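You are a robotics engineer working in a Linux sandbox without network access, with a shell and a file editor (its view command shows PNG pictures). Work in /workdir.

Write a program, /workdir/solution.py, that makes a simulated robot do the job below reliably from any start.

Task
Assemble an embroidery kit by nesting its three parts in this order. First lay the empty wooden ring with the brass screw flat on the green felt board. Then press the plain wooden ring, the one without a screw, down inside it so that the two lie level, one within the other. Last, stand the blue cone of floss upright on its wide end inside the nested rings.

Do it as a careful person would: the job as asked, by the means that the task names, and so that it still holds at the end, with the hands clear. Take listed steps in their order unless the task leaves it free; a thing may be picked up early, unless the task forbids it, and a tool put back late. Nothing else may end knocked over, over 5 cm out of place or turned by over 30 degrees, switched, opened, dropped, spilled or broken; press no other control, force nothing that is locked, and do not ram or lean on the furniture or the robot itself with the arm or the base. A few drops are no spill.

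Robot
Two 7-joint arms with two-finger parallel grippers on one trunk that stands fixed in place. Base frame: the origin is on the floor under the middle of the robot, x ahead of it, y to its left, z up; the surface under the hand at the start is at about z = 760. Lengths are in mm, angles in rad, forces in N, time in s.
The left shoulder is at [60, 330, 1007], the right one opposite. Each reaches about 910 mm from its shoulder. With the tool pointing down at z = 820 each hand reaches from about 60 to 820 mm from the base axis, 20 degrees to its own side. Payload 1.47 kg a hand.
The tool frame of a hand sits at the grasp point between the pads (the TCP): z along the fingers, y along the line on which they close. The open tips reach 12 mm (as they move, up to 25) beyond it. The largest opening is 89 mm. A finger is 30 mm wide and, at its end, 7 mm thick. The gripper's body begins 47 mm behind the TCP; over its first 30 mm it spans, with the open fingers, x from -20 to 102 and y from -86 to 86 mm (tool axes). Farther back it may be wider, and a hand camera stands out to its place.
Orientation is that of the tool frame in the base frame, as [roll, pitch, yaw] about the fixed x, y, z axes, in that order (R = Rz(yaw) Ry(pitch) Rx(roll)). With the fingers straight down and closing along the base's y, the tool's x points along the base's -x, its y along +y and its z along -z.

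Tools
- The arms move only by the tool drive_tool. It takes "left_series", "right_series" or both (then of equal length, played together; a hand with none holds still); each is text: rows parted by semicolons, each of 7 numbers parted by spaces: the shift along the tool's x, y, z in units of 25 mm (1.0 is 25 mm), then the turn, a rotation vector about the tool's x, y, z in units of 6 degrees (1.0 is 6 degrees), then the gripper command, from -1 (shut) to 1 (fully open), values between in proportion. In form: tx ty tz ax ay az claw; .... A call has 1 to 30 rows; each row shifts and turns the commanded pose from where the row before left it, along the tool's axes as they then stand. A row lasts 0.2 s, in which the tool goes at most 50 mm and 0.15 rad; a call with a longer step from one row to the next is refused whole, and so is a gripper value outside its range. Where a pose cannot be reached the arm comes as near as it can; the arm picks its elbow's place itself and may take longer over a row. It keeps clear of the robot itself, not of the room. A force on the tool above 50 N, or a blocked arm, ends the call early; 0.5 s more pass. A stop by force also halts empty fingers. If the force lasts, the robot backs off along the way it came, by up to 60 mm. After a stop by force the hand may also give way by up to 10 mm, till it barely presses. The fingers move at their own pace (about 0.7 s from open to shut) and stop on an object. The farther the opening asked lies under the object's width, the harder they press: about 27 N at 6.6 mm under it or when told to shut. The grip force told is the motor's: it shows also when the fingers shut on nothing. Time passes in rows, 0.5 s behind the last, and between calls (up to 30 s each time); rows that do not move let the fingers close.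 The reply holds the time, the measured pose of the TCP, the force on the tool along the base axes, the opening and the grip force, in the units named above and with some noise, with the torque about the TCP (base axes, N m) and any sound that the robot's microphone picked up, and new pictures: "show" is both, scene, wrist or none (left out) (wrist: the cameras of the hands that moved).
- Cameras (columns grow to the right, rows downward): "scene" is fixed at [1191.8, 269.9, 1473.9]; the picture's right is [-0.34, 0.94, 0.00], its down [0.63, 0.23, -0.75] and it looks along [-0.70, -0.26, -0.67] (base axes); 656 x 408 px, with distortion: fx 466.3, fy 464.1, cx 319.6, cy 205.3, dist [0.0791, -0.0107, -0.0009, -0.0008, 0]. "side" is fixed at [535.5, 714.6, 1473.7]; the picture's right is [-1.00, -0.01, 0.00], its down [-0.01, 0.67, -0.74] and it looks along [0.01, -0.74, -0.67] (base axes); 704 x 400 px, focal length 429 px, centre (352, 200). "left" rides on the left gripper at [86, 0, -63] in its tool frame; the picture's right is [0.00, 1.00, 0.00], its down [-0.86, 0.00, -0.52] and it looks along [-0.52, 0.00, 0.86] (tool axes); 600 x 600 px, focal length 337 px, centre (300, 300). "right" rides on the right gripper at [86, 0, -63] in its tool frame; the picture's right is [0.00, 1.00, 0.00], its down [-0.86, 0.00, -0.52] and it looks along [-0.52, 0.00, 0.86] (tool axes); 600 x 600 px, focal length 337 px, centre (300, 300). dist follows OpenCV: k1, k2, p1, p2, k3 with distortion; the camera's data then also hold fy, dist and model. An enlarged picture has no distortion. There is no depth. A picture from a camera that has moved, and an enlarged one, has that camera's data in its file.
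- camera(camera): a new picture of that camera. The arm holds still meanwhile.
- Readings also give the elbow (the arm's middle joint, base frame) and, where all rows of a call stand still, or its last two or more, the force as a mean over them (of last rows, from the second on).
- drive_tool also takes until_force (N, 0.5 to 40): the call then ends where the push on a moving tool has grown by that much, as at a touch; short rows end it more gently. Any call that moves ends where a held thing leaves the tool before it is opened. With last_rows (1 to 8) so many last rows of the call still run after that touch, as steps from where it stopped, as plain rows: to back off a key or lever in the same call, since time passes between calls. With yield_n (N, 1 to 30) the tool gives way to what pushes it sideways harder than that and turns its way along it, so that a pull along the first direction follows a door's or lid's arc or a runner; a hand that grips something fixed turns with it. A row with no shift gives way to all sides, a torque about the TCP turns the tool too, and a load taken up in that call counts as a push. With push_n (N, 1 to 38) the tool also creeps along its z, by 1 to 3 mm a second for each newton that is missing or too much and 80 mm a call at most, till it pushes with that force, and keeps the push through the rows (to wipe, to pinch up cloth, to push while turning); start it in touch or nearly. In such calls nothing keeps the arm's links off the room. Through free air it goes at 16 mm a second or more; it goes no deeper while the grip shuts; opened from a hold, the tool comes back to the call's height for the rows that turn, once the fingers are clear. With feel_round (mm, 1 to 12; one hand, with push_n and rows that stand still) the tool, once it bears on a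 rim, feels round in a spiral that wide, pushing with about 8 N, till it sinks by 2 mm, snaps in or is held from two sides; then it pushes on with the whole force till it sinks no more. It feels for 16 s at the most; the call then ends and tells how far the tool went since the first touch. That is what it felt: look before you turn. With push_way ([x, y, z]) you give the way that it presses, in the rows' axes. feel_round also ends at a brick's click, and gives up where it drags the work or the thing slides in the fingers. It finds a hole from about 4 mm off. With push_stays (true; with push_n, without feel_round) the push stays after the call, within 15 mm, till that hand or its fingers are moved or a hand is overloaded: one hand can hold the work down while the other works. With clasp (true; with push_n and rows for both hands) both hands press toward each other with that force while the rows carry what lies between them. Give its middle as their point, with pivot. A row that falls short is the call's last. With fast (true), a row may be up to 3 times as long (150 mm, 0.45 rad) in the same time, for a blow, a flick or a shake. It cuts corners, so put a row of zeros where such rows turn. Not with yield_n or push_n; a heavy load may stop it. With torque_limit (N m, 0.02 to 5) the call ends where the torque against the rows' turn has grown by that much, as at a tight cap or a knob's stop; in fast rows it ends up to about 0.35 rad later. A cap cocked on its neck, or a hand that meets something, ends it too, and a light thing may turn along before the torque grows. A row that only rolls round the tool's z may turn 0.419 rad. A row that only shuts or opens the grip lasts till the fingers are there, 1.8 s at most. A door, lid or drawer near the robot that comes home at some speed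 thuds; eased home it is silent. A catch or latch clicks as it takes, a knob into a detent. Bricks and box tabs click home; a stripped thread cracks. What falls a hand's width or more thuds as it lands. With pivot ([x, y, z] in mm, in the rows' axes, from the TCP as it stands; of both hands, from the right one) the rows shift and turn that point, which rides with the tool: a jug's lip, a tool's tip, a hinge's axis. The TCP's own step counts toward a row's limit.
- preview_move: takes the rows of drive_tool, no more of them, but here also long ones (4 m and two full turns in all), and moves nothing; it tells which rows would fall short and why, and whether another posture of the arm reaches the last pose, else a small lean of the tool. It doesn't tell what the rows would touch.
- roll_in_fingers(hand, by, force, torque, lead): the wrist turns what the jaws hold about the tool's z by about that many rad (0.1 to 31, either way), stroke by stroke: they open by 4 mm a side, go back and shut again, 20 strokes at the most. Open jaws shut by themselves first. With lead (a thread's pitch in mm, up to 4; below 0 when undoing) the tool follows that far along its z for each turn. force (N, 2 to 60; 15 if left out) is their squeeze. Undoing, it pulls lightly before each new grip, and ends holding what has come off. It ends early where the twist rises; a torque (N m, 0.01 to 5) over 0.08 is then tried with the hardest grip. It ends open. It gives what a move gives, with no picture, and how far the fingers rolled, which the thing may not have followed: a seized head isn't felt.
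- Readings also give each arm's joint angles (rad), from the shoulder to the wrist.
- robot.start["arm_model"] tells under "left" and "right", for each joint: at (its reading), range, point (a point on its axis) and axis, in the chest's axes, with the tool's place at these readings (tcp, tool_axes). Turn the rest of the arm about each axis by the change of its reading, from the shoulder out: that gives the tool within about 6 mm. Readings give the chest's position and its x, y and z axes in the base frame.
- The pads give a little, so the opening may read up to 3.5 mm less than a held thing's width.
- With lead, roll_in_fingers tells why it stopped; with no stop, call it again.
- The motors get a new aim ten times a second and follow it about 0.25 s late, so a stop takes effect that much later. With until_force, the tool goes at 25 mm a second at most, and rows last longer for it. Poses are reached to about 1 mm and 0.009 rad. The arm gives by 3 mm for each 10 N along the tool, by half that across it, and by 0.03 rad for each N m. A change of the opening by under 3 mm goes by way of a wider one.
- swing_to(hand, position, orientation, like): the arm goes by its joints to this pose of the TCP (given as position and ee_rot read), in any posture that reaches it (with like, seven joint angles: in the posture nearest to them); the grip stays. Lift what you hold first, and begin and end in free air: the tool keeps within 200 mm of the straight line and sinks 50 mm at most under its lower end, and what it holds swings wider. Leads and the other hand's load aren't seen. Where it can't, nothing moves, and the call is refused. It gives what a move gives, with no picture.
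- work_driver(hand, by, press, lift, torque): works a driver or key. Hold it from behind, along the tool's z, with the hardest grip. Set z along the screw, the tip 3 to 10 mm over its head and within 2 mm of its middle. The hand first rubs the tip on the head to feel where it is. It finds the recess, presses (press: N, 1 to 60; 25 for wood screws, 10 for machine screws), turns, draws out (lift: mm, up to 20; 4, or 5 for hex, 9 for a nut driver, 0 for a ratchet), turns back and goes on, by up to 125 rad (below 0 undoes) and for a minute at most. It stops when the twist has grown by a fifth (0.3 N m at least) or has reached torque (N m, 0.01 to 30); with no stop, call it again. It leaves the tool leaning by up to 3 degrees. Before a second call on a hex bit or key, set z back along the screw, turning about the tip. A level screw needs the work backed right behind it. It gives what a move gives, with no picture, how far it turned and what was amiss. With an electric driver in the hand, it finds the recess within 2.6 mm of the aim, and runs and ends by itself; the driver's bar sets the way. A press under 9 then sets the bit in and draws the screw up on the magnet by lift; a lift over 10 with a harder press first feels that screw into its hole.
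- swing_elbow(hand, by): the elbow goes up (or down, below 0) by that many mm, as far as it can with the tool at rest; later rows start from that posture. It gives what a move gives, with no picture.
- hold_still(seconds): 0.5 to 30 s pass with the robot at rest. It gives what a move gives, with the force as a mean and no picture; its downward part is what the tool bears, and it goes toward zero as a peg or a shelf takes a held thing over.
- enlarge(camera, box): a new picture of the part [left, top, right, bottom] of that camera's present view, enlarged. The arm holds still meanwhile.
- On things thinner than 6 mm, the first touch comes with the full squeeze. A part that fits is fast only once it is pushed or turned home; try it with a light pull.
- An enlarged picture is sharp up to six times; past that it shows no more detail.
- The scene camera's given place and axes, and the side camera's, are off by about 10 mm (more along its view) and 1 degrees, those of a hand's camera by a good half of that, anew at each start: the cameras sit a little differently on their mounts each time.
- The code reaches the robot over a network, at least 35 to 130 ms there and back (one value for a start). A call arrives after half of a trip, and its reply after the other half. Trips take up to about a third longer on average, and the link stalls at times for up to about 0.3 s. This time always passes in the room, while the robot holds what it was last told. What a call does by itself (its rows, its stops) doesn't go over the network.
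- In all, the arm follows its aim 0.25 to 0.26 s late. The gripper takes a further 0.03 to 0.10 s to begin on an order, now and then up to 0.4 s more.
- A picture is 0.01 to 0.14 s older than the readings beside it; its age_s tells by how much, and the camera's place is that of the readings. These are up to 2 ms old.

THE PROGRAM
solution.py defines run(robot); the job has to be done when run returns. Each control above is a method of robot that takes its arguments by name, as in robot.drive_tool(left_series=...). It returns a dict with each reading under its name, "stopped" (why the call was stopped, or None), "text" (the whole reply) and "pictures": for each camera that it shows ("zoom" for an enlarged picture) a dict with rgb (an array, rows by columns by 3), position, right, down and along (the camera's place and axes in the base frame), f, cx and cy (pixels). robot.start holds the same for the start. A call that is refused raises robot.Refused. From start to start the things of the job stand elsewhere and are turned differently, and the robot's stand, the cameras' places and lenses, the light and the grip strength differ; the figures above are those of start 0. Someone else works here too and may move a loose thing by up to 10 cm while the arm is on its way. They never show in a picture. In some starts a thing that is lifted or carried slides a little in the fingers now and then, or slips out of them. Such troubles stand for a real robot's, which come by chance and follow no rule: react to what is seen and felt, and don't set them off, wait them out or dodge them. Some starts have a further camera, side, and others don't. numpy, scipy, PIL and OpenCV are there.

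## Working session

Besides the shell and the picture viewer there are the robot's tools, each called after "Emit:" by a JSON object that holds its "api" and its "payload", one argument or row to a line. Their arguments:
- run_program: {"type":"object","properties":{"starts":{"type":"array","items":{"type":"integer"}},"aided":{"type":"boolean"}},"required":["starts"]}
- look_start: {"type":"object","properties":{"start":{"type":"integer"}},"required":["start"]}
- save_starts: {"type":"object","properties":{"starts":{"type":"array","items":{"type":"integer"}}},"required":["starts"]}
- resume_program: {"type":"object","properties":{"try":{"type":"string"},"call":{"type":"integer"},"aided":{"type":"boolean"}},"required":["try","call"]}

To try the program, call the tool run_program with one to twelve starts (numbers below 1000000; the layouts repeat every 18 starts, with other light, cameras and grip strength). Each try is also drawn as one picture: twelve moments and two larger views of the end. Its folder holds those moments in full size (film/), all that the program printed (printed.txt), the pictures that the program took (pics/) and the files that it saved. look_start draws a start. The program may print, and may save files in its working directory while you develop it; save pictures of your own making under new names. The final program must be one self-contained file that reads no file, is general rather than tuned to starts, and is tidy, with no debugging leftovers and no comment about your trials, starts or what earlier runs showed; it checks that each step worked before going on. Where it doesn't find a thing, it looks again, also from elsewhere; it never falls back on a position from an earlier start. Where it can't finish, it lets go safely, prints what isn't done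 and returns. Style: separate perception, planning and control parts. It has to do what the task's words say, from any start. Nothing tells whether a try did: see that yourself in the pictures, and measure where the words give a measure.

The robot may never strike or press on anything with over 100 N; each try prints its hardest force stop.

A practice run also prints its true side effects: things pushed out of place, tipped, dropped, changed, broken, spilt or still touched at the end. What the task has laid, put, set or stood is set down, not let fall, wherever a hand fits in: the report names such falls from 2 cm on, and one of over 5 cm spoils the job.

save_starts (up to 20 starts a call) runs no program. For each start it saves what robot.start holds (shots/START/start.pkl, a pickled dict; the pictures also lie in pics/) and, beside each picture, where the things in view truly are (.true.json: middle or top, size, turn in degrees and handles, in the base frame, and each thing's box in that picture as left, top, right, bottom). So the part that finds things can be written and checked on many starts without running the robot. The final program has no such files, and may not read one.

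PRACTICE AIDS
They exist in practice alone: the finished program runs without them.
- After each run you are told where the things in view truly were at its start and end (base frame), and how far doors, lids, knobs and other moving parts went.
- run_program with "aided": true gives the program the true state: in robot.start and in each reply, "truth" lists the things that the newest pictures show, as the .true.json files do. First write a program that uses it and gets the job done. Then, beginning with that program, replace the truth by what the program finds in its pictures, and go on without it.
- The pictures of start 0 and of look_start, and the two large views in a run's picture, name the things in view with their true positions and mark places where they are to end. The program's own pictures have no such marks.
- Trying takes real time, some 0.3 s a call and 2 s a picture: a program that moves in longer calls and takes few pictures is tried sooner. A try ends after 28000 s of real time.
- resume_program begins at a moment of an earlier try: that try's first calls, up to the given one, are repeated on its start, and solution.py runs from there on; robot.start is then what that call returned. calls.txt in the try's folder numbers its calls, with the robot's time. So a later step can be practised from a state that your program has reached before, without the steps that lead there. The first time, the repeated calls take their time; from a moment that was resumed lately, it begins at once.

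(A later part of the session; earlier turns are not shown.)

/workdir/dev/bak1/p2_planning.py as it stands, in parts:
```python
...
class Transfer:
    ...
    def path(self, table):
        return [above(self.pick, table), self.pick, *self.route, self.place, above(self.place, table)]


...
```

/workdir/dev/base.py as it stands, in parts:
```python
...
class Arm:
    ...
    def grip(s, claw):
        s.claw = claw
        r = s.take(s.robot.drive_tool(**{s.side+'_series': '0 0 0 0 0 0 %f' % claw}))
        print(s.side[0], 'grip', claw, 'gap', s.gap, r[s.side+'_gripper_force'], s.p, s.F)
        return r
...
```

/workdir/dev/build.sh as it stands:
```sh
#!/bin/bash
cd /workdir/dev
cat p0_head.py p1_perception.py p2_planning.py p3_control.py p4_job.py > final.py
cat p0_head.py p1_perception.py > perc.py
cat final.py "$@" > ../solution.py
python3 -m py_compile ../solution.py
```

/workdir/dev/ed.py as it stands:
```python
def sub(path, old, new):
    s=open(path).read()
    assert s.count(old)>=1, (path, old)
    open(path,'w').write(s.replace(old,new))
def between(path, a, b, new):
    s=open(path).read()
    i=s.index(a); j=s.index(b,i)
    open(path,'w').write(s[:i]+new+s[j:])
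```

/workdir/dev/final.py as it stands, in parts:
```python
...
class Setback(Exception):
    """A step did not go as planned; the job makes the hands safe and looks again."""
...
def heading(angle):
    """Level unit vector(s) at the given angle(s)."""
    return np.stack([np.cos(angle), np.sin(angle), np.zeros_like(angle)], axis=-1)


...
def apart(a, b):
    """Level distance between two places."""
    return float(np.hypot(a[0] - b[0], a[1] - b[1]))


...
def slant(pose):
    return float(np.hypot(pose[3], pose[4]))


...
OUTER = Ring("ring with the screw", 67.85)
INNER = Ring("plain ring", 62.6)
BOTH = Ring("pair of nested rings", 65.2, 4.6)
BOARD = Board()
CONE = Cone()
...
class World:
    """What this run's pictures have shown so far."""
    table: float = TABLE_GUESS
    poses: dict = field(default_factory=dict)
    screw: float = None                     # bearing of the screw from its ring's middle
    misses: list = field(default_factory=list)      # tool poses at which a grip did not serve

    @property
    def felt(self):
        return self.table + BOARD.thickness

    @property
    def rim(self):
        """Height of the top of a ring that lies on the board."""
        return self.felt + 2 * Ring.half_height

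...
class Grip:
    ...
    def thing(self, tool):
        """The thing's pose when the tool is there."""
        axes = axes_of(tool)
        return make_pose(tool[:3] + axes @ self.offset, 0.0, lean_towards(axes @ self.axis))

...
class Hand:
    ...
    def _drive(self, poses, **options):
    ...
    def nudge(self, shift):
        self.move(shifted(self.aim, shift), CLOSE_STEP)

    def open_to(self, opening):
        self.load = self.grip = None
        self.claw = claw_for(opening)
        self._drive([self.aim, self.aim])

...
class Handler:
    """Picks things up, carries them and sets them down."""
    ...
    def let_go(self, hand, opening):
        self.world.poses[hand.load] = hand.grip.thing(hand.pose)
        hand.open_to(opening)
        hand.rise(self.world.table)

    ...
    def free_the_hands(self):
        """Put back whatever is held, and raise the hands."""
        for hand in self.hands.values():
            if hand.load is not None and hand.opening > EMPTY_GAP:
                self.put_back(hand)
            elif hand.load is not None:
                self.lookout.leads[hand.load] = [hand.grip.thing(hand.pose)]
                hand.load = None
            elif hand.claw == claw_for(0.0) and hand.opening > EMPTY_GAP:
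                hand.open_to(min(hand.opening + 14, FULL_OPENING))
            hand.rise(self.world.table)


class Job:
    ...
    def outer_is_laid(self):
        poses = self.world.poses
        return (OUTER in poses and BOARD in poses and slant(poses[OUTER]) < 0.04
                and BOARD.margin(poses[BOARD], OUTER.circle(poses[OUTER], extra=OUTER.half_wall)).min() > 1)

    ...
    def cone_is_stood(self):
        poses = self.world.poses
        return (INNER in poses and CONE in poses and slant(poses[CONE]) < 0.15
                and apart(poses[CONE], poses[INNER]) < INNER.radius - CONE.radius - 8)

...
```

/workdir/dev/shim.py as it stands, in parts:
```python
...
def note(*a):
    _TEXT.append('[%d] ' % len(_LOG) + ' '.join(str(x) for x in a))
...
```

```bash
cd /workdir; cat dev/p1_perception.py; cat runs/025_start216/printed.txt; tail -40 runs/025_start216/calls.txt | cut -c1-200
```

```text
# ======================================================================================
# Perception
# ======================================================================================

MAP_CORNER = np.array([240.0, -780.0])      # the part of the table that is searched
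MAP_SIZE = np.array([800.0, 1560.0])
MOUNT_SPREAD = np.array([7.0, 7.0, 9.0, 0.012, 0.012, 0.012])
NEARBY = 190.0                              # farther from the camera's aim, things are not measured

# How far a fit may move each entry of a ring's pose, and of the cone's.
FLAT = [20, 20, 2.5, 0.012, 0.012, 0]
LOOSE = [20, 20, 12, 0.25, 0.25, 0]
UPRIGHT = [80, 80, 0, 0, 0, 0]
LEANING = [80, 80, 12, 0.5, 0.5, 0]
LYING = [80, 80, 14, 0, 0.35, 2]


def ramp(value, low, high):
    return np.clip((value - low) / (high - low), 0, 1).astype(np.float32)


def map_points(cell, height):
    """The points of the table map, indexed by x, then y."""
    x, y = (MAP_CORNER[k] + np.arange(0, MAP_SIZE[k], cell) for k in (0, 1))
    return np.stack(np.broadcast_arrays(x[:, None], y[None, :], height), axis=-1)


def correlate(image, kernel):
    return cv2.filter2D(image.astype(np.float32), -1, kernel.astype(np.float32),
                        borderType=cv2.BORDER_CONSTANT)


class Lens:
    """Where a picture was taken from. A mount is a shift and a turn in the camera's own axes."""

    def __init__(self, picture, mount=np.zeros(6)):
        self.picture = picture
        given = np.array([picture["right"], picture["down"], picture["along"]])
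        self.eye = np.asarray(picture["position"], float) + mount[:3] @ given
        self.axes = rotation(mount[3:]) @ given
        self.focal = np.array([picture["f"], picture.get("fy", picture["f"])])
        self.centre = np.array([picture["cx"], picture["cy"]]) - 0.5
        self.dist = picture.get("dist")

    def project(self, points):
        local = (points - self.eye) @ self.axes.T
        flat = np.clip(local[..., :2] / np.maximum(local[..., 2:], 1.0), -20, 20)
        if self.dist is not None:
            k1, k2, p1, p2, k3 = self.dist
            x, y = flat[..., 0], flat[..., 1]
            r2 = np.minimum(x * x + y * y, 1.5)
            tangential = np.stack([2 * p1 * x * y + p2 * (r2 + 2 * x * x),
                                   2 * p2 * x * y + p1 * (r2 + 2 * y * y)], axis=-1)
            flat = flat * (1 + r2 * (k1 + r2 * (k2 + r2 * k3)))[..., None] + tangential
        return flat * self.focal + self.centre

    def ray_at(self, pixel, height):
        """The point at this height that a pixel shows, leaving distortion aside."""
        ray = np.r_[(pixel - self.centre) / self.focal, 1.0] @ self.axes
        return self.eye + ray * (height - self.eye[2]) / min(ray[2], -1e-3)


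def table_colour(picture):
    """The colour of the bare table in this camera, against which all colours are judged."""
    rgb = picture["rgb"]
    points = map_points(8.0, TABLE_GUESS)[22:60, 35:-35].reshape(-1, 3)
    pixels = np.round(Lens(picture).project(points)).astype(int)
    pixels = pixels[((pixels >= 0) & (pixels < rgb.shape[1::-1])).all(axis=1)]
    colours = rgb[pixels[:, 1], pixels[:, 0]] if len(pixels) > 200 else rgb.reshape(-1, 3)
    brightness = colours.sum(axis=1)
    return np.median(colours[brightness >= np.median(brightness)], axis=0)


class View(Lens):
    """A picture, with how wooden, felt-green and blue each pixel is, and which pixels are hidden."""

    def __init__(self, picture, white, mount=np.zeros(6)):
        super().__init__(picture, mount)
        self.colour = (picture["rgb"] / white).astype(np.float32)
        red, blue, lit = self.hues(0.6)
        self.cues = {
            "wood": ramp(red, 0.09, 0.19) * ramp(-blue, 0.08, 0.20),
            "tinge": ramp(red - blue, 0.10, 0.35) * ramp(red, 0.0, 0.08),
            "felt": ramp(-red, 0.06, 0.14) * ramp(-blue, -0.25, -0.15),
            "bare": ramp(-np.hypot(red, blue), -0.11, -0.07) * ramp(lit, 0.45, 0.6),
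        }
        red, blue, lit = self.hues(1.3)     # the floss is finely striped
        self.cues["blue"] = ramp(blue + 0.3 * red, 0.12, 0.18) * ramp(-red, 0.0, 0.06) * ramp(lit, 0.06, 0.12)
        self.hidden = np.zeros(red.shape, np.uint8)
        self.hidden[[0, -1], :] = self.hidden[:, [0, -1]] = 1

    def hues(self, blur):
        """How much redder and bluer than green each pixel is, and how bright."""
        colour = cv2.GaussianBlur(self.colour, (0, 0), blur)
        logs = np.log(colour + 0.02)
        return logs[..., 0] - logs[..., 1], logs[..., 2] - logs[..., 1], colour.max(axis=2)

    def sample(self, image, pixels):
        return map_coordinates(image, [pixels[..., 1], pixels[..., 0]], order=1,
                               mode="nearest", output=np.float32)

    def read(self, cue, points, hidden=None):
        """A cue at these points, and whether each of them is in sight."""
        pixels = self.project(points)
        seen = self.sample(self.hidden if hidden is None else hidden, pixels) == 0
        return self.sample(self.cues[cue], pixels) * seen, seen

    def cover(self, mask, points):
        hull = cv2.convexHull(np.round(self.project(points)).astype(np.int32))
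        cv2.fillConvexPoly(mask, hull, 1)

    def hide_fingers(self, tool, opening, slack):
        """Mark the pixels that the fingers and their links may cover."""
        inner, tip = opening / 2, tip_reach(opening)
        sections = [(tip + slack, inner - slack, inner + 7 + slack),
                    (tip - 45, inner - slack, inner + 17 + slack),
                    (-47, -slack if opening < 60 else 20, 88)]
        for sign, pair in itertools.product((1, -1), zip(sections, sections[1:])):
            corners = [(x, sign * y, z) for z, *span in pair for y in span
                       for x in (-16 - slack, 16 + slack)]
            self.cover(self.hidden, tool[:3] + np.array(corners) @ tool_axes(tool).T)
        self.hidden[-40:] = 1

    def hiding(self, poses):
        """The hidden pixels together with those that things at these poses cover."""
        mask = self.hidden.copy()
        for thing, pose in poses.items():
            for piece in thing.pieces(pose):
                self.cover(mask, piece)
        return mask


@dataclass
class Edges:
    """Edges of a shape that were found in one picture."""
    index: np.ndarray
    pixels: np.ndarray
    normals: np.ndarray
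    looked_for: int

    def misfit(self, lens, shape, pose):
        points = shape.outline(pose, lens.eye)[0][self.index]
        return ((lens.project(points) - self.pixels) * self.normals).sum(axis=1)


@dataclass
class Fit:
    pose: np.ndarray
    edges: Edges
    matched: int                            # outline points that lie on an edge

    @property
    def share(self):
        return self.matched / max(self.edges.looked_for, 1)

    def holds(self, least_matched, least_share):
        return self.matched >= least_matched and self.share > least_share


def trace(view, shape, pose, reach, hidden):
    """Look for the shape's edges within reach pixels of where this pose puts them."""
    points, tangents, outward = shape.outline(pose, view.eye)
    start = view.project(points)
    along = view.project(points + 0.1 * tangents) - start
    normals = along[:, ::-1] * [1, -1] / (np.linalg.norm(along, axis=1)[:, None] + 1e-9)
    normals *= np.sign(((view.project(points + 0.1 * outward) - start) * normals).sum(1))[:, None]

    steps = np.arange(-reach - 3, reach + 3.01, 0.25)
    inside = uniform_filter1d(
        view.sample(view.cues[shape.cue], start[:, None] + steps[:, None] * normals[:, None]), 9, axis=1)
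    drop = inside[:, 6:-18] - inside[:, 18:-6]
    rough = steps[12 + (drop * (1 - 0.3 * np.abs(steps[12:-12]) / reach)).argmax(axis=1)]

    # The edge lies where the colour is halfway between that of the shape and its background.
    window = start[:, None] + (rough[:, None] + np.arange(-2, 2.01, 0.25))[..., None] * normals[:, None]
    colours = np.stack([view.sample(view.colour[..., k], window) for k in range(3)], axis=-1)
    colours -= colours[:, -1:]
    mix = np.clip((colours * colours[:, :1]).sum(-1) / ((colours[:, :1] ** 2).sum(-1) + 1e-9), 0, 1)
    offsets = rough - 2 + 0.125 * (mix[:, 1:] + mix[:, :-1]).sum(axis=1)

    in_sight = np.all([view.sample(hidden, start + step * normals) == 0 for step in (-2, 0, 2)], axis=0)
    found = in_sight & (drop.max(axis=1) > 0.5) & (view.sample(hidden, window).max(axis=1) == 0)
    pixels = start + offsets[:, None] * normals
    return Edges(np.flatnonzero(found), pixels[found], normals[found], int(in_sight.sum()))


def fit_edges(view, shape, guess, limits, reaches=(10, 6, 3), hidden=None):
    """Move a shape onto its edges, changing each entry of its pose by no more than its limit."""
    hidden = view.hidden if hidden is None else hidden
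    limits, change = np.asarray(limits, float), np.zeros(6)
    for reach in reaches:
        edges = trace(view, shape, guess + change * limits, reach, hidden)
        change = least_squares(
            lambda c: np.r_[edges.misfit(view, shape, guess + np.tanh(c) * limits), 2 * c],
            np.arctanh(np.clip(change, -0.9, 0.9)), loss="soft_l1" if reach > 8 else "cauchy",
            f_scale=max(0.6, reach / 6), max_nfev=20).x
        change = np.tanh(change)
    pose = guess + change * limits
    return Fit(pose, edges, int((np.abs(edges.misfit(view, shape, pose)) < 1.2).sum()))


def peaks(score, cell, height, least, count):
    """The best places of a map of scores, well apart from each other."""
    score, found = score.copy(), []
    while len(found) < count and score.max() > least:
        i, j = np.unravel_index(score.argmax(), score.shape)
        found.append((float(score[i, j]), np.r_[MAP_CORNER + cell * np.array([i, j]), height]))
        cv2.circle(score, (int(j), int(i)), int(12 / cell), 0, -1)
    return found


def spot_board(view, table):
    """Score and rough pose of the likeliest board in a picture, or None."""
    cell = 4.0
    felt, seen = view.read("felt", map_points(cell, table + BOARD.thickness))
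    evidence = 2 * felt - seen
    span = np.arange(-40, 41) * cell
    offsets = np.stack(np.broadcast_arrays(span[:, None], span[None, :], 0.0), axis=-1)
    found = []
    for yaw in np.arange(0, np.pi, np.pi / 30):
        margin = BOARD.margin(make_pose(np.zeros(3), yaw), offsets)
        body = (margin > 0) & (np.linalg.norm(offsets, axis=-1) > 45)
        border = (margin <= 0) & (margin > -16)
        score = correlate(evidence, body) + correlate(np.minimum(-evidence, 0.3), border)
        found += [(value, make_pose(place, yaw))
                  for value, place in peaks(score / body.sum(), cell, table, 0.25, 1)]
    return max(found, key=lambda item: item[0], default=None)


def find_board(view, table, known=None, hidden=None, calibrated=True):
    """The board's fit, at its known pose if it is still there, or None."""
    limits = [40, 40, 2.5, 0.012, 0.012, 0.3] if calibrated else [40, 40, 30, 0.05, 0.05, 0.3]
    if known is not None:
        fit = fit_edges(view, BOARD, at_height(make_pose(known[:3], known[5]), table), limits, hidden=hidden)
        if fit.holds(30, 0.7):
            return fit
    likeliest = spot_board(view, table)
    fit = likeliest and fit_edges(view, BOARD, likeliest[1], limits, (20, 10, 5, 3), hidden)
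    return fit if fit and fit.holds(30, 0.55) else None


def solve_mount(sightings, table):
    """A hand camera's true mount from its views of the board.

    Returns the mount, the board's pose and the typical misfit of the worst view in pixels.
    """
    def misfits(values):
        result = []
        for view, fit in sightings:
            yaw = values[8] + np.pi * np.round((fit.pose[5] - values[8]) / np.pi)
            result.append(fit.edges.misfit(Lens(view.picture, values[:6]), BOARD,
                                           make_pose([*values[6:8], table], yaw)))
        return result

    values = np.r_[np.zeros(6), sightings[-1][1].pose[[0, 1, 5]]]
    for loss in ("soft_l1", "cauchy"):
        values = least_squares(lambda v: np.concatenate([*misfits(v), v[:6] / MOUNT_SPREAD]), values,
                               loss=loss, f_scale=0.6, x_scale=np.r_[MOUNT_SPREAD, 10, 10, 0.02]).x
    return (values[:6], make_pose([*values[6:8], table], values[8]),
            max(np.median(np.abs(m)) for m in misfits(values)))


def spot_rings(view, ring, height, hidden=None, count=4):
    """Scores and rough places of empty rings of about this size at this height."""
    cell = 2.0
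    wood, seen = view.read("tinge", map_points(cell, height), hidden)
    span = np.arange(-45, 46) * cell
    off_wall = np.abs(np.hypot(span[:, None], span[None, :]) - ring.radius)
    wall, beside = off_wall < 2, (off_wall > 11) & (off_wall < 16)
    score = (correlate(wood, wall) / np.maximum(correlate(seen, wall), 0.55 * wall.sum())
             - correlate(wood, beside) / np.maximum(correlate(seen, beside), 0.3 * beside.sum()))
    return peaks(score, cell, height, 0.25, count)


def could_rest(ring, pose, world):
    """Whether a ring in this pose touches something and sinks into nothing."""
    underside = ring.circle(pose) - ring.half_height * UP
    return ((underside[:, 2] - world.ground(underside)).min() > -3.5
            and (underside[:, 2] - world.surface(underside, without=ring)).min() < 3.5)


def find_ring(view, ring, world, hidden, near, guesses=()):
    """The best fit of this ring where it rests near a place, or None.

    A ring of another size fits only at a height at which nothing could rest, which rules it out.
    """
    options = []
    places = [*guesses, *(place for _, place in spot_rings(view, ring, world.table + 10, hidden))]
    for place in (place for place in places if apart(place, near) < NEARBY):
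        fit = fit_edges(view, ring, world.laid_flat(ring, place), FLAT, hidden=hidden)
        if fit.holds(55, 0.35):
            options.append((fit.share + 0.08, fit))
        if fit.share < 0.85:
            fit = fit_edges(view, ring, at_height(make_pose(place[:3]), world.ground(place[:3]) + 10),
                            LOOSE, hidden=hidden)
            if fit.holds(55, 0.6) and could_rest(ring, fit.pose, world):
                options.append((fit.share, fit))
    return max(options, key=lambda option: option[0], default=(0, None))[1]


def find_rings(view, world, hidden, near):
    """The poses of the rings near a place, be they apart, nested or one on the other."""
    known = [world.poses[OUTER]] if OUTER in world.poses else []
    fits = [find_ring(view, shape, world, hidden, near, known) for shape in (OUTER, BOTH)]
    outer = max(filter(None, fits), key=lambda fit: fit.share, default=None)
    if outer is None:
        inner = find_ring(view, INNER, world, hidden, near)
    else:
        scene = world.updated({OUTER: outer.pose})
        inner = find_ring(view, INNER, scene, hidden | view.hiding({OUTER: outer.pose}), near, [outer.pose])
        if inner and apart(inner.pose, outer.pose) < OUTER.radius + INNER.radius:
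            outer = find_ring(view, OUTER, world, hidden | view.hiding({INNER: inner.pose}), near, [outer.pose])
    return {ring: fit.pose for ring, fit in ((OUTER, outer), (INNER, inner)) if fit and fit.share > 0.55}


def ring_shows_at(view, ring, pose, hidden):
    """Whether there is wood at most of the places in sight where the ring should be."""
    wood, seen = view.read("wood", ring.circle(pose), hidden)
    return wood.sum() >= 0.5 * seen.sum()


def find_screw(view, world):
    """Bearing of the brass screw that sticks out of its ring, or None."""
    angles = np.radians(np.arange(0, 360, 2))
    outside = np.array([OUTER.circle(world.poses[OUTER], angles, extra) for extra in (5.5, 7.0, 8.5)])
    pixels = view.project(outside)
    colour = np.stack([view.sample(view.colour[..., k], pixels) for k in range(3)], axis=-1) + 0.02
    brass = ramp(np.log(colour[..., 1] / colour[..., 2]), 0.15, 0.35)
    brass *= view.sample(view.hiding(world.others(None)), pixels) == 0
    profile = uniform_filter1d(brass.mean(axis=0), 9, mode="wrap")
    return float(angles[profile.argmax()]) if profile.max() > 0.12 else None


def fit_held_ring(view, ring, guess, grip_point, hidden):
    """The pose of a ring in the fingers, allowing for its having slid or swung there, or None."""
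    fit = fit_edges(view, ring, guess, LOOSE, (8, 5, 3), hidden)
    if fit.share < 0.7:
        axes, swung = axes_of(guess), []
        swings = np.linspace(-0.5, 0.5, 21)
        for about_x, about_y, sink in itertools.product(swings, swings, (-3.0, 0.0, 3.0)):
            swing = rotation([about_x, about_y, 0.0])
            middle = grip_point + swing @ (guess[:3] - grip_point) + sink * UP
            pose = make_pose(middle, 0.0, lean_towards(swing @ axes[:, 2]))
            wood, seen = view.read("wood", ring.circle(pose), hidden)
            swung.append((wood.sum() / max(seen.sum(), 50), pose))
        again = fit_edges(view, ring, max(swung, key=lambda option: option[0])[1], LOOSE,
                          (16, 10, 5, 3), hidden)
        fit = max(fit, again, key=lambda option: option.share)
    return fit.pose if fit.holds(45, 0.5) else None


class BlueBlob:
    """A blue patch, described by how far it extends in each direction of the picture."""
    directions = heading(np.linspace(0, 2 * np.pi, 36, endpoint=False))[:, :2]

    def __init__(self, view, pixels):
        self.view, self.middle = view, pixels.mean(axis=0)
        hull = cv2.convexHull(pixels.astype(np.int32))[:, 0].astype(float)
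        extents = hull @ self.directions.T
        self.extents = extents.max(axis=0) + 0.5
        self.size = np.sqrt(len(pixels))
        self.free = view.sample(cv2.dilate(view.hidden, np.ones((7, 7))), hull[extents.argmax(axis=0)]) == 0

    def misfit(self, pose):
        """Misfit of the cone at this pose, in hundredths of the patch's size.

        The patch spans at least the winding's near side and at most the whole of it.
        """
        most, least = ((self.view.project(points) @ self.directions.T).max(axis=0) - self.extents
                       for points in CONE.winding(pose, self.view.eye))
        return (np.minimum(most, 0) + np.maximum(least, 0) * self.free) * 100 / self.size

    def fit(self, pose_at, freedoms):
        """The typical misfit and the best pose; pose_at takes one value of about 1 per freedom."""
        result = least_squares(lambda c: np.r_[self.misfit(pose_at(c)), 2 * c], np.zeros(freedoms),
                               loss="soft_l1", f_scale=2.0, max_nfev=40)
        return float(np.sqrt(2 * result.cost / len(self.directions))), pose_at(result.x)

    def fit_standing(self, ground, limits):
        guess = at_height(make_pose(self.view.ray_at(self.middle, ground + 40)), ground)
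        return self.fit(lambda c: guess + np.tanh(c) * limits, 6)

    def fit_lying(self, ground, yaw):
        middle = self.view.ray_at(self.middle, ground + CONE.radius)
        guess = make_pose(middle - 40 * heading(yaw), yaw, (0.0, CONE.lying_lean))
        return self.fit(lambda c: guess + np.tanh(c) * LYING, 6)


def blue_blobs(view, count=4):
    """The largest blue patches. Pieces that lie close together count as one."""
    mask = ((view.cues["blue"] > 0.5) & (view.hidden == 0)).astype(np.uint8)
    mask = cv2.morphologyEx(mask, cv2.MORPH_OPEN, np.ones((3, 3)))
    labels = cv2.connectedComponents(cv2.morphologyEx(mask, cv2.MORPH_CLOSE, np.ones((5, 5))))[1] * mask
    areas = np.bincount(labels.ravel())[1:]
    return [BlueBlob(view, np.argwhere(labels == k + 1)[:, ::-1])
            for k in np.argsort(-areas)[:count] if areas[k] > 80]


def find_cone(view, world, tolerance=4.0):
    """Misfit and pose of the cone, be it upright, leaning on an edge or lying; or None."""
    found = []
    for blob in blue_blobs(view):
        middle = view.ray_at(blob.middle, world.table + 40)
        if blob.free.mean() < 0.6 or np.any(np.abs(middle[:2] - MAP_CORNER - MAP_SIZE / 2) > MAP_SIZE / 2):
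            continue
        ground = float(world.ground(middle))
        found.append(blob.fit_standing(ground, UPRIGHT))
        if found[-1][0] > 1.5 and blob.free.all():
            fits = [blob.fit_lying(ground, yaw) for yaw in np.arange(6) * np.pi / 3]
            leaning = blob.fit_standing(ground, LEANING)
            if np.ptp(world.surface(leaning[1][:3] + CONE.footprint, without=CONE)) > 3:
                fits.append(leaning)
            found += [(misfit + 0.7, pose) for misfit, pose in fits]
    best = min(found, key=lambda item: item[0], default=None)
    return best if best and best[0] < tolerance else None


def fit_held_cone(view, guess, tool):
    """The pose of the cone in the fingers: the guess, unless it is clearly seen to have slid or swung."""
    axes = axes_of(tool)

    def pose_at(change):
        swing = rotation(0.05 * change[3] * axes[:, 1])
        place = tool[:3] + swing @ (guess - tool)[:3] + axes @ (change[:3] * [4, 3, 5])
        return make_pose(place, 0.0, lean_towards(swing @ axes_of(guess)[:, 2]))

    fits = [blob.fit(pose_at, 4) for blob in blue_blobs(view, count=2)]
    misfit, pose = min(fits, key=lambda item: item[0], default=(np.inf, None))
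    return pose if misfit < 1.0 else guess


def find_all(view, world, place):
    """The poses of the kit's parts that a calibrated view shows near a place."""
    found = {}
    board = find_board(view, world.table, world.poses.get(BOARD))
    if board:
        found[BOARD] = at_height(make_pose(board.pose[:3], board.pose[5]), world.table)
    cone = find_cone(view, world.updated(found))
    if cone:
        found[CONE] = cone[1]
    world = world.updated(found)
    hidden = view.hiding({CONE: world.poses[CONE]} if CONE in world.poses else {})
    found.update(find_rings(view, world, hidden, place))
    return {thing: pose for thing, pose in found.items() if apart(pose, place) < NEARBY}


def spot(thing, views, world):
    """Rough poses of a thing from distant or uncalibrated views, the likeliest first."""
    votes = []
    for view in views:
        if thing is BOARD:
            votes += filter(None, [spot_board(view, world.table)])
        elif thing is CONE:
            found = find_cone(view, world, tolerance=9.0)
            votes += [(1 / (1 + found[0]), found[1])] if found else []
        else:
            votes += [(score ** 2, make_pose(place))
                      for score, place in spot_rings(view, thing, world.table + 7)]
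    places = []
    while votes:
        backing = [sum(score for score, other in votes if apart(pose, other) < 45) + own
                   for own, pose in votes]
        places.append(votes[int(np.argmax(backing))][1])
        votes = [vote for vote in votes if apart(vote[1], places[-1]) >= 45]
    return places


def free_places(view, table, radius):
    """Places with bare table all round them in this view."""
    cell = 8.0
    points = map_points(cell, table)
    bare = (view.read("bare", points)[0] > 0.5).astype(np.uint8)
    return points[cv2.distanceTransform(bare, cv2.DIST_L2, 5) * cell > radius]


Setback: the plain ring has left the fingers
Setback: the blue cone has left the fingers
The kit is assembled.
102 190.4 s drive_tool
103 190.5 s camera
104 192.1 s preview_move
105 193.9 s drive_tool
106 196.0 s drive_tool
107 199.2 s drive_tool
108 200.9 s drive_tool
109 203.5 s drive_tool
110 206.5 s drive_tool
111 208.3 s drive_tool
112 210.8 s drive_tool
113 213.9 s drive_tool
114 215.7 s drive_tool
115 217.8 s drive_tool
116 217.9 s preview_move
117 219.9 s drive_tool
118 219.9 s camera
119 221.9 s preview_move
120 225.5 s drive_tool
121 225.5 s camera
122 228.0 s preview_move
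123 231.6 s drive_tool
124 231.6 s camera
125 232.9 s drive_tool
126 239.4 s drive_tool
127 241.3 s drive_tool
128 243.2 s drive_tool
129 243.3 s camera
130 244.5 s drive_tool
131 248.3 s drive_tool
132 250.2 s drive_tool
133 252.8 s drive_tool
134 255.2 s drive_tool
135 255.2 s preview_move
136 257.2 s drive_tool
137 257.3 s camera
138 258.9 s preview_move
139 260.1 s drive_tool
140 260.1 s camera
141 266.2 s drive_tool
```

```bash
cd /workdir/dev && cat > /tmp/e.py <<'EOF'
import sys; sys.path.insert(0,'/workdir/dev')
from ed import sub
sub('p0_head.py', """    misses: list = field(default_factory=list)      # tool poses at which a grip did not serve
""", """    misses: list = field(default_factory=list)      # tool poses at which a grip did not serve
    fallen: object = None                   # a part that left the fingers and has yet to be set down
""")
sub('p4_job.py', """        self.world.poses[hand.load] = hand.grip.thing(hand.pose)
        hand.open_to(opening)
""", """        self.world.poses[hand.load], self.world.fallen = hand.grip.thing(hand.pose), None
        hand.open_to(opening)
""")
sub('p4_job.py', """                hand.load = None
            elif""", """                self.world.fallen, hand.load = hand.load, None
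            elif""")
sub('p4_job.py', """        return (OUTER in poses and BOARD in poses and slant(poses[OUTER]) < 0.04
                and BOARD.margin""", """        return (OUTER in poses and BOARD in poses and self.world.fallen not in (OUTER, BOTH)
                and slant(poses[OUTER]) < 0.04
                and BOARD.margin""")
sub('p4_job.py', """        return (INNER in poses and CONE in poses and slant(poses[CONE]) < 0.15
                and apart""", """        return (INNER in poses and CONE in poses and self.world.fallen is not CONE and slant(poses[CONE]) < 0.15
                and apart""")
EOF
python3 /tmp/e.py
cat > inj_place.py <<'EOF'

# ---- injected drops right over the goal (dev only) ----
_rng = np.random.default_rng()
_left = {OUTER: 1, CONE: 1, INNER: 0, BOTH: 0}
_carry = Handler.carry
def _carry2(self, hand, thing, transfer):
    _carry(self, hand, thing, transfer)
    w = self.world
    goal = w.poses.get(OUTER if thing is CONE else BOARD)
    if _left[thing] > 0 and goal is not None and apart(goal, transfer.route[-1]) < 10:
        _left[thing] -= 1
        r = _rng.choice([0, 12, 24] if thing is CONE else [0, 5])
        hand.nudge(r * heading(_rng.uniform(0, 6.28)))
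        note('INJECT drop at r', r, hand.pose)
        hand.claw = 1.0 if thing is CONE else -0.5; hand._drive([hand.aim] * 6); hand.opening = 0.0
        raise Setback('injected drop')
Handler.carry = _carry2
EOF
./build.sh shim.py inj_place.py; awk 'length>115' final.py; cat nt.sh
```

```text
#!/bin/bash
# nt.sh RUN FROM TO : compact notes
awk -v a=$2 -v b=$3 '{k=substr($1,2)+0} k>=a && k<=b' /workdir/runs/$1/notes.txt | sed "s/'felt[^']*'//; s/'ring (\([^']*\))'/O/; s/'plain[^']*'/I/; s/{'B.*'C'/{C/; s/{'B.*}//; s/array//g; s/  */ /g; s/screw [0-9None]*//" | cut -c1-200
```

Emit:
{"api": "run_program", "payload": {
  "starts": [0,3,7,11,14,16]
}}

```text
start 0: the program ran to its end; ended at 291 s after 164 calls; force stops 0; side effects: none; picture: runs/026_start0/film.png
truly, at the start (base frame, mm): outer hoop ring middle [548.0, 253.0, 765.0], turned -90.0 degrees; felt bead board middle [566.0, 9.0, 764.0], turned 16.0 degrees; inner hoop ring middle [503.0, -310.0, 765.0], turned -10.0 degrees; outer ring top [543.0, 288.0, 760.0], turned -90.0 degrees; floss cone middle [775.0, 360.0, 808.0], turned 7.0 degrees; outer ring half middle [543.0, 331.0, 765.0], turned to 0.0 degrees (shut 0.0, open 3.0); outer ring screw middle [618.0, 281.0, 765.0], turned to 0.0 degrees (shut 0.0, open 2880.0); practice hoop middle [790.0, -248.0, 765.0], turned -70.0 degrees
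truly, at the end (base frame, mm): outer hoop ring middle [568.0, -25.0, 773.0], turned -95.0 degrees; felt bead board middle [566.0, 9.0, 764.0], turned 16.0 degrees; inner hoop ring middle [566.0, 11.0, 773.0], turned -12.0 degrees; outer ring top [566.0, 10.0, 768.0], turned -95.0 degrees; floss cone middle [568.0, 10.0, 816.0], turned -4.0 degrees
truly, parts that move: outer ring half turns from 0 (shut) to 3 (open) degrees: 0 at the start, 0 to 0 on the way, 0 at the end; outer ring screw turns from 0 (shut) to 2880 (open) degrees: 0 at the start, 0 to 0 on the way, 0 at the end; practice hoop screw turns from -360 (shut) to 0 (open) degrees: 0 at the start, 0 to 0 on the way, 0 at the end; hoop thumb screw turns from -360 (shut) to 360 (open) degrees: -0 at the start, -0 to -0 on the way, -0 at the end; winder chuck turns from 0 (shut) to 360 (open) degrees: 0 at the start, 0 to 0 on the way, 0 at the end; winder crank turns from 0 (shut) to 360 (open) degrees: 0 at the start, 0 to 0 on the way, 0 at the end
Setback: injected drop
Setback: injected drop
The kit is assembled.

start 3: the program ran to its end; ended at 427 s after 237 calls; force stops 0; side effects: none; picture: runs/026_start3/film.png
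truly, at the start (base frame, mm): outer hoop ring middle [435.0, 75.0, 765.0], turned 162.0 degrees; felt bead board middle [447.0, -216.0, 764.0], turned -5.0 degrees; inner hoop ring middle [497.0, -490.0, 765.0], turned -121.0 degrees; outer ring top [470.0, 69.0, 760.0], turned 162.0 degrees; floss cone middle [663.0, 313.0, 808.0], turned 6.0 degrees; outer ring half middle [511.0, 56.0, 765.0], turned to 0.0 degrees (shut 0.0, open 3.0); outer ring screw middle [440.0, 0.0, 765.0], turned to 0.0 degrees (shut 0.0, open 2880.0)
truly, at the end (base frame, mm): outer hoop ring middle [414.0, -206.0, 773.0], turned 156.0 degrees; felt bead board middle [447.0, -216.0, 764.0], turned -5.0 degrees; inner hoop ring middle [448.0, -215.0, 773.0], turned -94.0 degrees; outer ring top [448.0, -215.0, 768.0], turned 156.0 degrees; floss cone middle [449.0, -215.0, 816.0], turned 13.0 degrees; outer ring screw middle [412.0, -281.0, 773.0], turned to 0.0 degrees (shut 0.0, open 2880.0); outer ring half middle [488.0, -232.0, 773.0], turned to 0.0 degrees (shut 0.0, open 3.0)
truly, parts that move: outer ring half turns from 0 (shut) to 3 (open) degrees: 0 at the start, 0 to 0 on the way, 0 at the end; outer ring screw turns from 0 (shut) to 2880 (open) degrees: 0 at the start, 0 to 0 on the way, 0 at the end; practice hoop screw turns from -360 (shut) to 0 (open) degrees: 0 at the start, 0 to 0 on the way, 0 at the end; hoop thumb screw turns from -360 (shut) to 360 (open) degrees: -0 at the start, -0 to -0 on the way, -0 at the end; winder chuck turns from 0 (shut) to 360 (open) degrees: 0 at the start, 0 to 0 on the way, 0 at the end; winder crank turns from 0 (shut) to 360 (open) degrees: 0 at the start, 0 to 0 on the way, 0 at the end
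Setback: injected drop
Setback: the plain ring has left the fingers
Setback: the blue cone has left the fingers
Setback: the blue cone has left the fingers
Setback: injected drop
The kit is assembled.

start 7: the program ran to its end; ended at 323 s after 172 calls; force stops 0; side effects: none; picture: runs/026_start7/film.png
truly, at the start (base frame, mm): outer hoop ring middle [502.0, 228.0, 765.0], turned 28.0 degrees; felt bead board middle [529.0, -43.0, 764.0], turned 171.0 degrees; inner hoop ring middle [546.0, -300.0, 765.0], turned 86.0 degrees; outer ring top [474.0, 207.0, 760.0], turned 28.0 degrees; floss cone middle [727.0, 271.0, 808.0], turned 114.0 degrees; outer ring screw middle [444.0, 276.0, 765.0], turned to 0.0 degrees (shut 0.0, open 2880.0); outer ring half middle [436.0, 186.0, 765.0], turned to 0.0 degrees (shut 0.0, open 3.0); practice hoop middle [790.0, -298.0, 765.0], turned -70.0 degrees; practice hoop screw middle [867.0, -278.0, 765.0], turned to 0.0 degrees (shut -360.0, open 0.0); floss cone middle [765.0, -470.0, 824.0], turned -90.0 degrees
truly, at the end (base frame, mm): outer hoop ring middle [558.0, -22.0, 773.0], turned 27.0 degrees; felt bead board middle [529.0, -43.0, 764.0], turned 171.0 degrees; inner hoop ring middle [529.0, -42.0, 773.0], turned 91.0 degrees; outer ring top [529.0, -42.0, 768.0], turned 27.0 degrees; floss cone middle [529.0, -44.0, 816.0], turned 119.0 degrees
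truly, parts that move: outer ring screw turns from 0 (shut) to 2880 (open) degrees: 0 at the start, 0 to 0 on the way, 0 at the end; outer ring half turns from 0 (shut) to 3 (open) degrees: 0 at the start, 0 to 0 on the way, 0 at the end; practice hoop screw turns from -360 (shut) to 0 (open) degrees: 0 at the start, 0 to 0 on the way, 0 at the end; hoop thumb screw turns from -360 (shut) to 360 (open) degrees: -0 at the start, -0 to -0 on the way, -0 at the end; winder chuck turns from 0 (shut) to 360 (open) degrees: 0 at the start, 0 to 0 on the way, 0 at the end; winder crank turns from 0 (shut) to 360 (open) degrees: 0 at the start, 0 to 0 on the way, 0 at the end
Setback: injected drop
Setback: injected drop
The kit is assembled.

start 11: the program ran to its end; ended at 314 s after 168 calls; force stops 0; side effects: none; picture: runs/026_start11/film.png
truly, at the start (base frame, mm): outer hoop ring middle [505.0, 375.0, 765.0], turned -58.0 degrees; felt bead board middle [451.0, -38.0, 764.0], turned 85.0 degrees; inner hoop ring middle [469.0, -331.0, 765.0], turned 44.0 degrees; outer ring top [482.0, 402.0, 760.0], turned -58.0 degrees; floss cone middle [701.0, 394.0, 808.0], turned 61.0 degrees; outer ring half middle [459.0, 438.0, 765.0], turned to 0.0 degrees (shut 0.0, open 3.0); outer ring screw middle [549.0, 436.0, 765.0], turned to 0.0 degrees (shut 0.0, open 2880.0); practice hoop middle [690.0, -248.0, 765.0], turned -70.0 degrees; linen cloth middle [736.0, 184.0, 764.0]; tiger embroidery hoop middle [764.0, 151.0, 767.0], turned -90.0 degrees; linen square middle [730.0, 645.0, 773.0]; wool pressing mat middle [725.0, 650.0, 766.0], turned -89.0 degrees
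truly, at the end (base frame, mm): outer hoop ring middle [475.0, -64.0, 773.0], turned -56.0 degrees; felt bead board middle [451.0, -38.0, 764.0], turned 85.0 degrees; inner hoop ring middle [451.0, -37.0, 773.0], turned 46.0 degrees; outer ring top [451.0, -37.0, 768.0], turned -56.0 degrees; floss cone middle [450.0, -40.0, 816.0], turned 61.0 degrees; winder crank middle [634.0, -630.0, 823.0], turned to 0.0 degrees (shut 0.0, open 360.0); winder chuck middle [665.0, -530.0, 806.0], turned to 0.0 degrees (shut 0.0, open 360.0); floss cone middle [665.0, -420.0, 824.0], turned -90.0 degrees
truly, parts that move: outer ring half turns from 0 (shut) to 3 (open) degrees: 0 at the start, 0 to 0 on the way, 0 at the end; outer ring screw turns from 0 (shut) to 2880 (open) degrees: 0 at the start, 0 to 0 on the way, 0 at the end; winder crank turns from 0 (shut) to 360 (open) degrees: 0 at the start, 0 to 0 on the way, 0 at the end; winder chuck turns from 0 (shut) to 360 (open) degrees: 0 at the start, 0 to 0 on the way, 0 at the end; practice hoop screw turns from -360 (shut) to 0 (open) degrees: 0 at the start, 0 to 0 on the way, 0 at the end; hoop thumb screw turns from -360 (shut) to 360 (open) degrees: -0 at the start, -0 to -0 on the way, -0 at the end
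Setback: injected drop
Setback: injected drop
The kit is assembled.

start 14: the program ran to its end; ended at 322 s after 169 calls; force stops 0; side effects: none; picture: runs/026_start14/film.png
truly, at the start (base frame, mm): outer hoop ring middle [471.0, 42.0, 765.0], turned -67.0 degrees; felt bead board middle [620.0, -120.0, 764.0], turned -90.0 degrees; inner hoop ring middle [508.0, -483.0, 765.0], turned 154.0 degrees; outer ring top [453.0, 72.0, 760.0], turned -67.0 degrees; floss cone middle [753.0, 250.0, 808.0], turned -45.0 degrees; outer ring half middle [436.0, 112.0, 765.0], turned to 0.0 degrees (shut 0.0, open 3.0); outer ring screw middle [525.0, 95.0, 765.0], turned to 0.0 degrees (shut 0.0, open 2880.0); linen cloth middle [786.0, 84.0, 764.0]; tiger embroidery hoop middle [814.0, 51.0, 767.0], turned -90.0 degrees; practice hoop middle [740.0, -348.0, 765.0], turned -70.0 degrees
truly, at the end (base frame, mm): outer hoop ring middle [637.0, -152.0, 773.0], turned -70.0 degrees; felt bead board middle [620.0, -120.0, 764.0], turned -90.0 degrees; inner hoop ring middle [619.0, -120.0, 773.0], turned 149.0 degrees; outer ring top [620.0, -121.0, 768.0], turned -70.0 degrees; floss cone middle [620.0, -122.0, 816.0], turned -59.0 degrees
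truly, parts that move: outer ring half turns from 0 (shut) to 3 (open) degrees: 0 at the start, 0 to 0 on the way, 0 at the end; outer ring screw turns from 0 (shut) to 2880 (open) degrees: 0 at the start, 0 to 0 on the way, 0 at the end; hoop thumb screw turns from -360 (shut) to 360 (open) degrees: -0 at the start, -0 to -0 on the way, -0 at the end; practice hoop screw turns from -360 (shut) to 0 (open) degrees: 0 at the start, 0 to 0 on the way, 0 at the end; winder chuck turns from 0 (shut) to 360 (open) degrees: 0 at the start, 0 to 0 on the way, 0 at the end; winder crank turns from 0 (shut) to 360 (open) degrees: 0 at the start, 0 to 0 on the way, 0 at the end
Setback: injected drop
Setback: injected drop
The kit is assembled.

start 16: the program ran to its end; ended at 360 s after 199 calls; force stops 0; side effects: none; picture: runs/026_start16/film.png
truly, at the start (base frame, mm): outer hoop ring middle [633.0, 168.0, 765.0], turned -75.0 degrees; felt bead board middle [548.0, 7.0, 764.0], turned -92.0 degrees; inner hoop ring middle [493.0, -386.0, 765.0], turned -17.0 degrees; outer ring top [619.0, 201.0, 760.0], turned -75.0 degrees; floss cone middle [780.0, 401.0, 808.0], turned -112.0 degrees; outer ring half middle [607.0, 243.0, 765.0], turned to 0.0 degrees (shut 0.0, open 3.0); outer ring screw middle [693.0, 214.0, 765.0], turned to 0.0 degrees (shut 0.0, open 2880.0)
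truly, at the end (base frame, mm): outer hoop ring middle [567.0, -23.0, 773.0], turned -67.0 degrees; felt bead board middle [548.0, 7.0, 764.0], turned -92.0 degrees; inner hoop ring middle [548.0, 7.0, 773.0], turned -21.0 degrees; outer ring top [549.0, 7.0, 768.0], turned -67.0 degrees; floss cone middle [550.0, 9.0, 816.0], turned -112.0 degrees
truly, parts that move: outer ring half turns from 0 (shut) to 3 (open) degrees: 0 at the start, 0 to 0 on the way, 0 at the end; outer ring screw turns from 0 (shut) to 2880 (open) degrees: 0 at the start, 0 to 0 on the way, 0 at the end; hoop thumb screw turns from -360 (shut) to 360 (open) degrees: -0 at the start, -0 to -0 on the way, -0 at the end; practice hoop screw turns from -360 (shut) to 0 (open) degrees: 0 at the start, 0 to 0 on the way, 0 at the end; winder chuck turns from 0 (shut) to 360 (open) degrees: 0 at the start, 0 to 0 on the way, 0 at the end; winder crank turns from 0 (shut) to 360 (open) degrees: 0 at the start, 0 to 0 on the way, 0 at the end
Setback: the ring with the screw has left the fingers
Setback: injected drop
Setback: the ring with the screw is no longer where it was
Setback: injected drop
The kit is assembled.
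```

```bash
cd /workdir; grep -n "INJECT\|Setback" runs/026_start16/notes.txt | cut -c1-160; awk '/INJECT/{c++} c==1{print; n++} n>24{exit}' runs/026_start16/notes.txt | cut -c1-260
```

```text
11:[36] Setback: the ring with the screw has left the fingers
19:[58] INJECT drop at r 5 [475.5   15.5  824.5   -0.     0.01   1.47]
20:[59] Setback: injected drop
25:[73] Setback: the ring with the screw is no longer where it was
57:[170] INJECT drop at r 24 [571.2   13.8  896.5   -0.01  -0.46   0.7 ]
58:[171] Setback: injected drop
[58] INJECT drop at r 5 [475.5   15.5  824.5   -0.     0.01   1.47]
[59] Setback: injected drop
[63] survey felt  ['felt (548.6 6.8 760.1 s0.000)', 'ring (540.7 8.8 774.7 s0.009)', 'blue (780.1 400.2 760.1 s0.000)'] screw 18 {}
[66] survey blue  ['blue (780.1 399.9 760.1 s0.000)', 'felt (548.6 6.8 760.1 s0.000)', 'ring (540.7 8.8 774.7 s0.009)'] screw 18 {}
[69] survey ring  ['felt (548.6 6.8 760.1 s0.000)', 'ring (540.7 8.8 774.4 s0.008)', 'blue (780.1 399.9 760.1 s0.000)'] screw 18 {}
[70] plan left ring with the screw (array([473.14,  15.43, 796.76,   0.  ,   0.01,   1.48]), 2, array([480.99,  12.94, 795.45,  -0.  ,  -0.  ,   1.48]))
[73] Setback: the ring with the screw is no longer where it was
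[77] survey felt  ['felt (548.3 6.8 760.1 s0.000)', 'ring (540.9 48.3 774.0 s0.004)', 'blue (780.1 399.9 760.1 s0.000)'] screw 24 {}
[80] survey blue  ['blue (780.4 400.0 760.1 s0.000)', 'felt (548.3 6.8 760.1 s0.000)', 'ring (540.9 48.3 774.0 s0.004)'] screw 24 {}
[83] survey ring  ['felt (548.7 6.5 760.1 s0.000)', 'ring (541.2 48.3 773.9 s0.006)', 'blue (780.4 400.0 760.1 s0.000)'] screw 24 {}
[84] plan left ring with the screw (array([473.41,  50.87, 796.35,   0.  ,   0.01,   1.54]), 2, array([481.1 ,  12.66, 795.45,   0.  ,  -0.  ,   1.48]))
[89] lower left False [474.1  50.9 794.8] tips 769.6
[90] open_to left 5.5
[92] check_grip (541.3 49.3 802.1 s0.007) off [  0.37 -67.75 -21.48] axis [-0. -0.  1.] gap 5.5
[95] check_grip (548.8 6.1 801.4 s0.004) off [ -0.32 -67.62 -21.26] axis [ 0. -0.  1.] gap 5.5
[95] line_up held (548.8 6.1 801.4 s0.004) goal (549.0 6.6 761.1 s0.001) (80, 80) {}
[97] lower left True [481.4  12.7 794.9] tips 770.1
[102] survey ring  ['felt (548.5 6.6 760.1 s0.000)', 'ring (548.7 6.5 774.3 s0.009)', 'blue (780.4 400.0 760.1 s0.000)'] screw 20 {}
[112] solve_mount [-5.31  6.14  6.85] [-0.38 -0.09  0.04] board [548.34   5.85 760.1    0.     0.     1.52] misfit 0.17 [151, 148, 152]
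[115] survey plain ['plain(493.3 -387.3 765.6 s0.012)', 'felt (548.3 5.8 760.1 s0.000)', 'ring (548.7 6.5 774.3 s0.009)', 'blue (780.4 400.0 760.1 s0.000)'] screw 20 {}
[116] plan right plain ring (array([ 431.29, -376.95,  790.33,    0.01,    0.01,   -1.74]), 2, array([487.65,  20.16, 798.45,  -0.  ,  -0.  ,  -1.79]))
[121] lower right False [ 431.8 -376.9  790.4] tips 765.2
[122] open_to right 6.1
[124] check_grip (492.7 -389.8 801.7 s0.001) off [  2.14  62.51 -25.14] axis [-0. -0.  1.] gap 6.1
[129] check_grip (548.0 6.4 808.3 s0.003) off [  2.18  62.6  -24.96] axis [-0. -0.  1.] gap 6.1
```

```bash
cd /workdir/dev && ./build.sh && cmp final.py ../solution.py && md5sum ../solution.py && awk 'length>115' ../solution.py; grep -n "fallen" ../solution.py; grep -nE "truth|pickle|open\(|note\(|INJECT" ../solution.py; python3 -m pyflakes ../solution.py 2>&1 | head
```

```text
333b4031baa65d030ea36cc66aea1605  ../solution.py
202:    fallen: object = None                   # a part that left the fingers and has yet to be set down
1389:        self.world.poses[hand.load], self.world.fallen = hand.grip.thing(hand.pose), None
1414:                self.world.fallen, hand.load = hand.load, None
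1432:        return (OUTER in poses and BOARD in poses and self.world.fallen not in (OUTER, BOTH)
1447:        return (INNER in poses and CONE in poses and self.world.fallen is not CONE and slant(poses[CONE]) < 0.15
python3.13: No module named pyflakes
```

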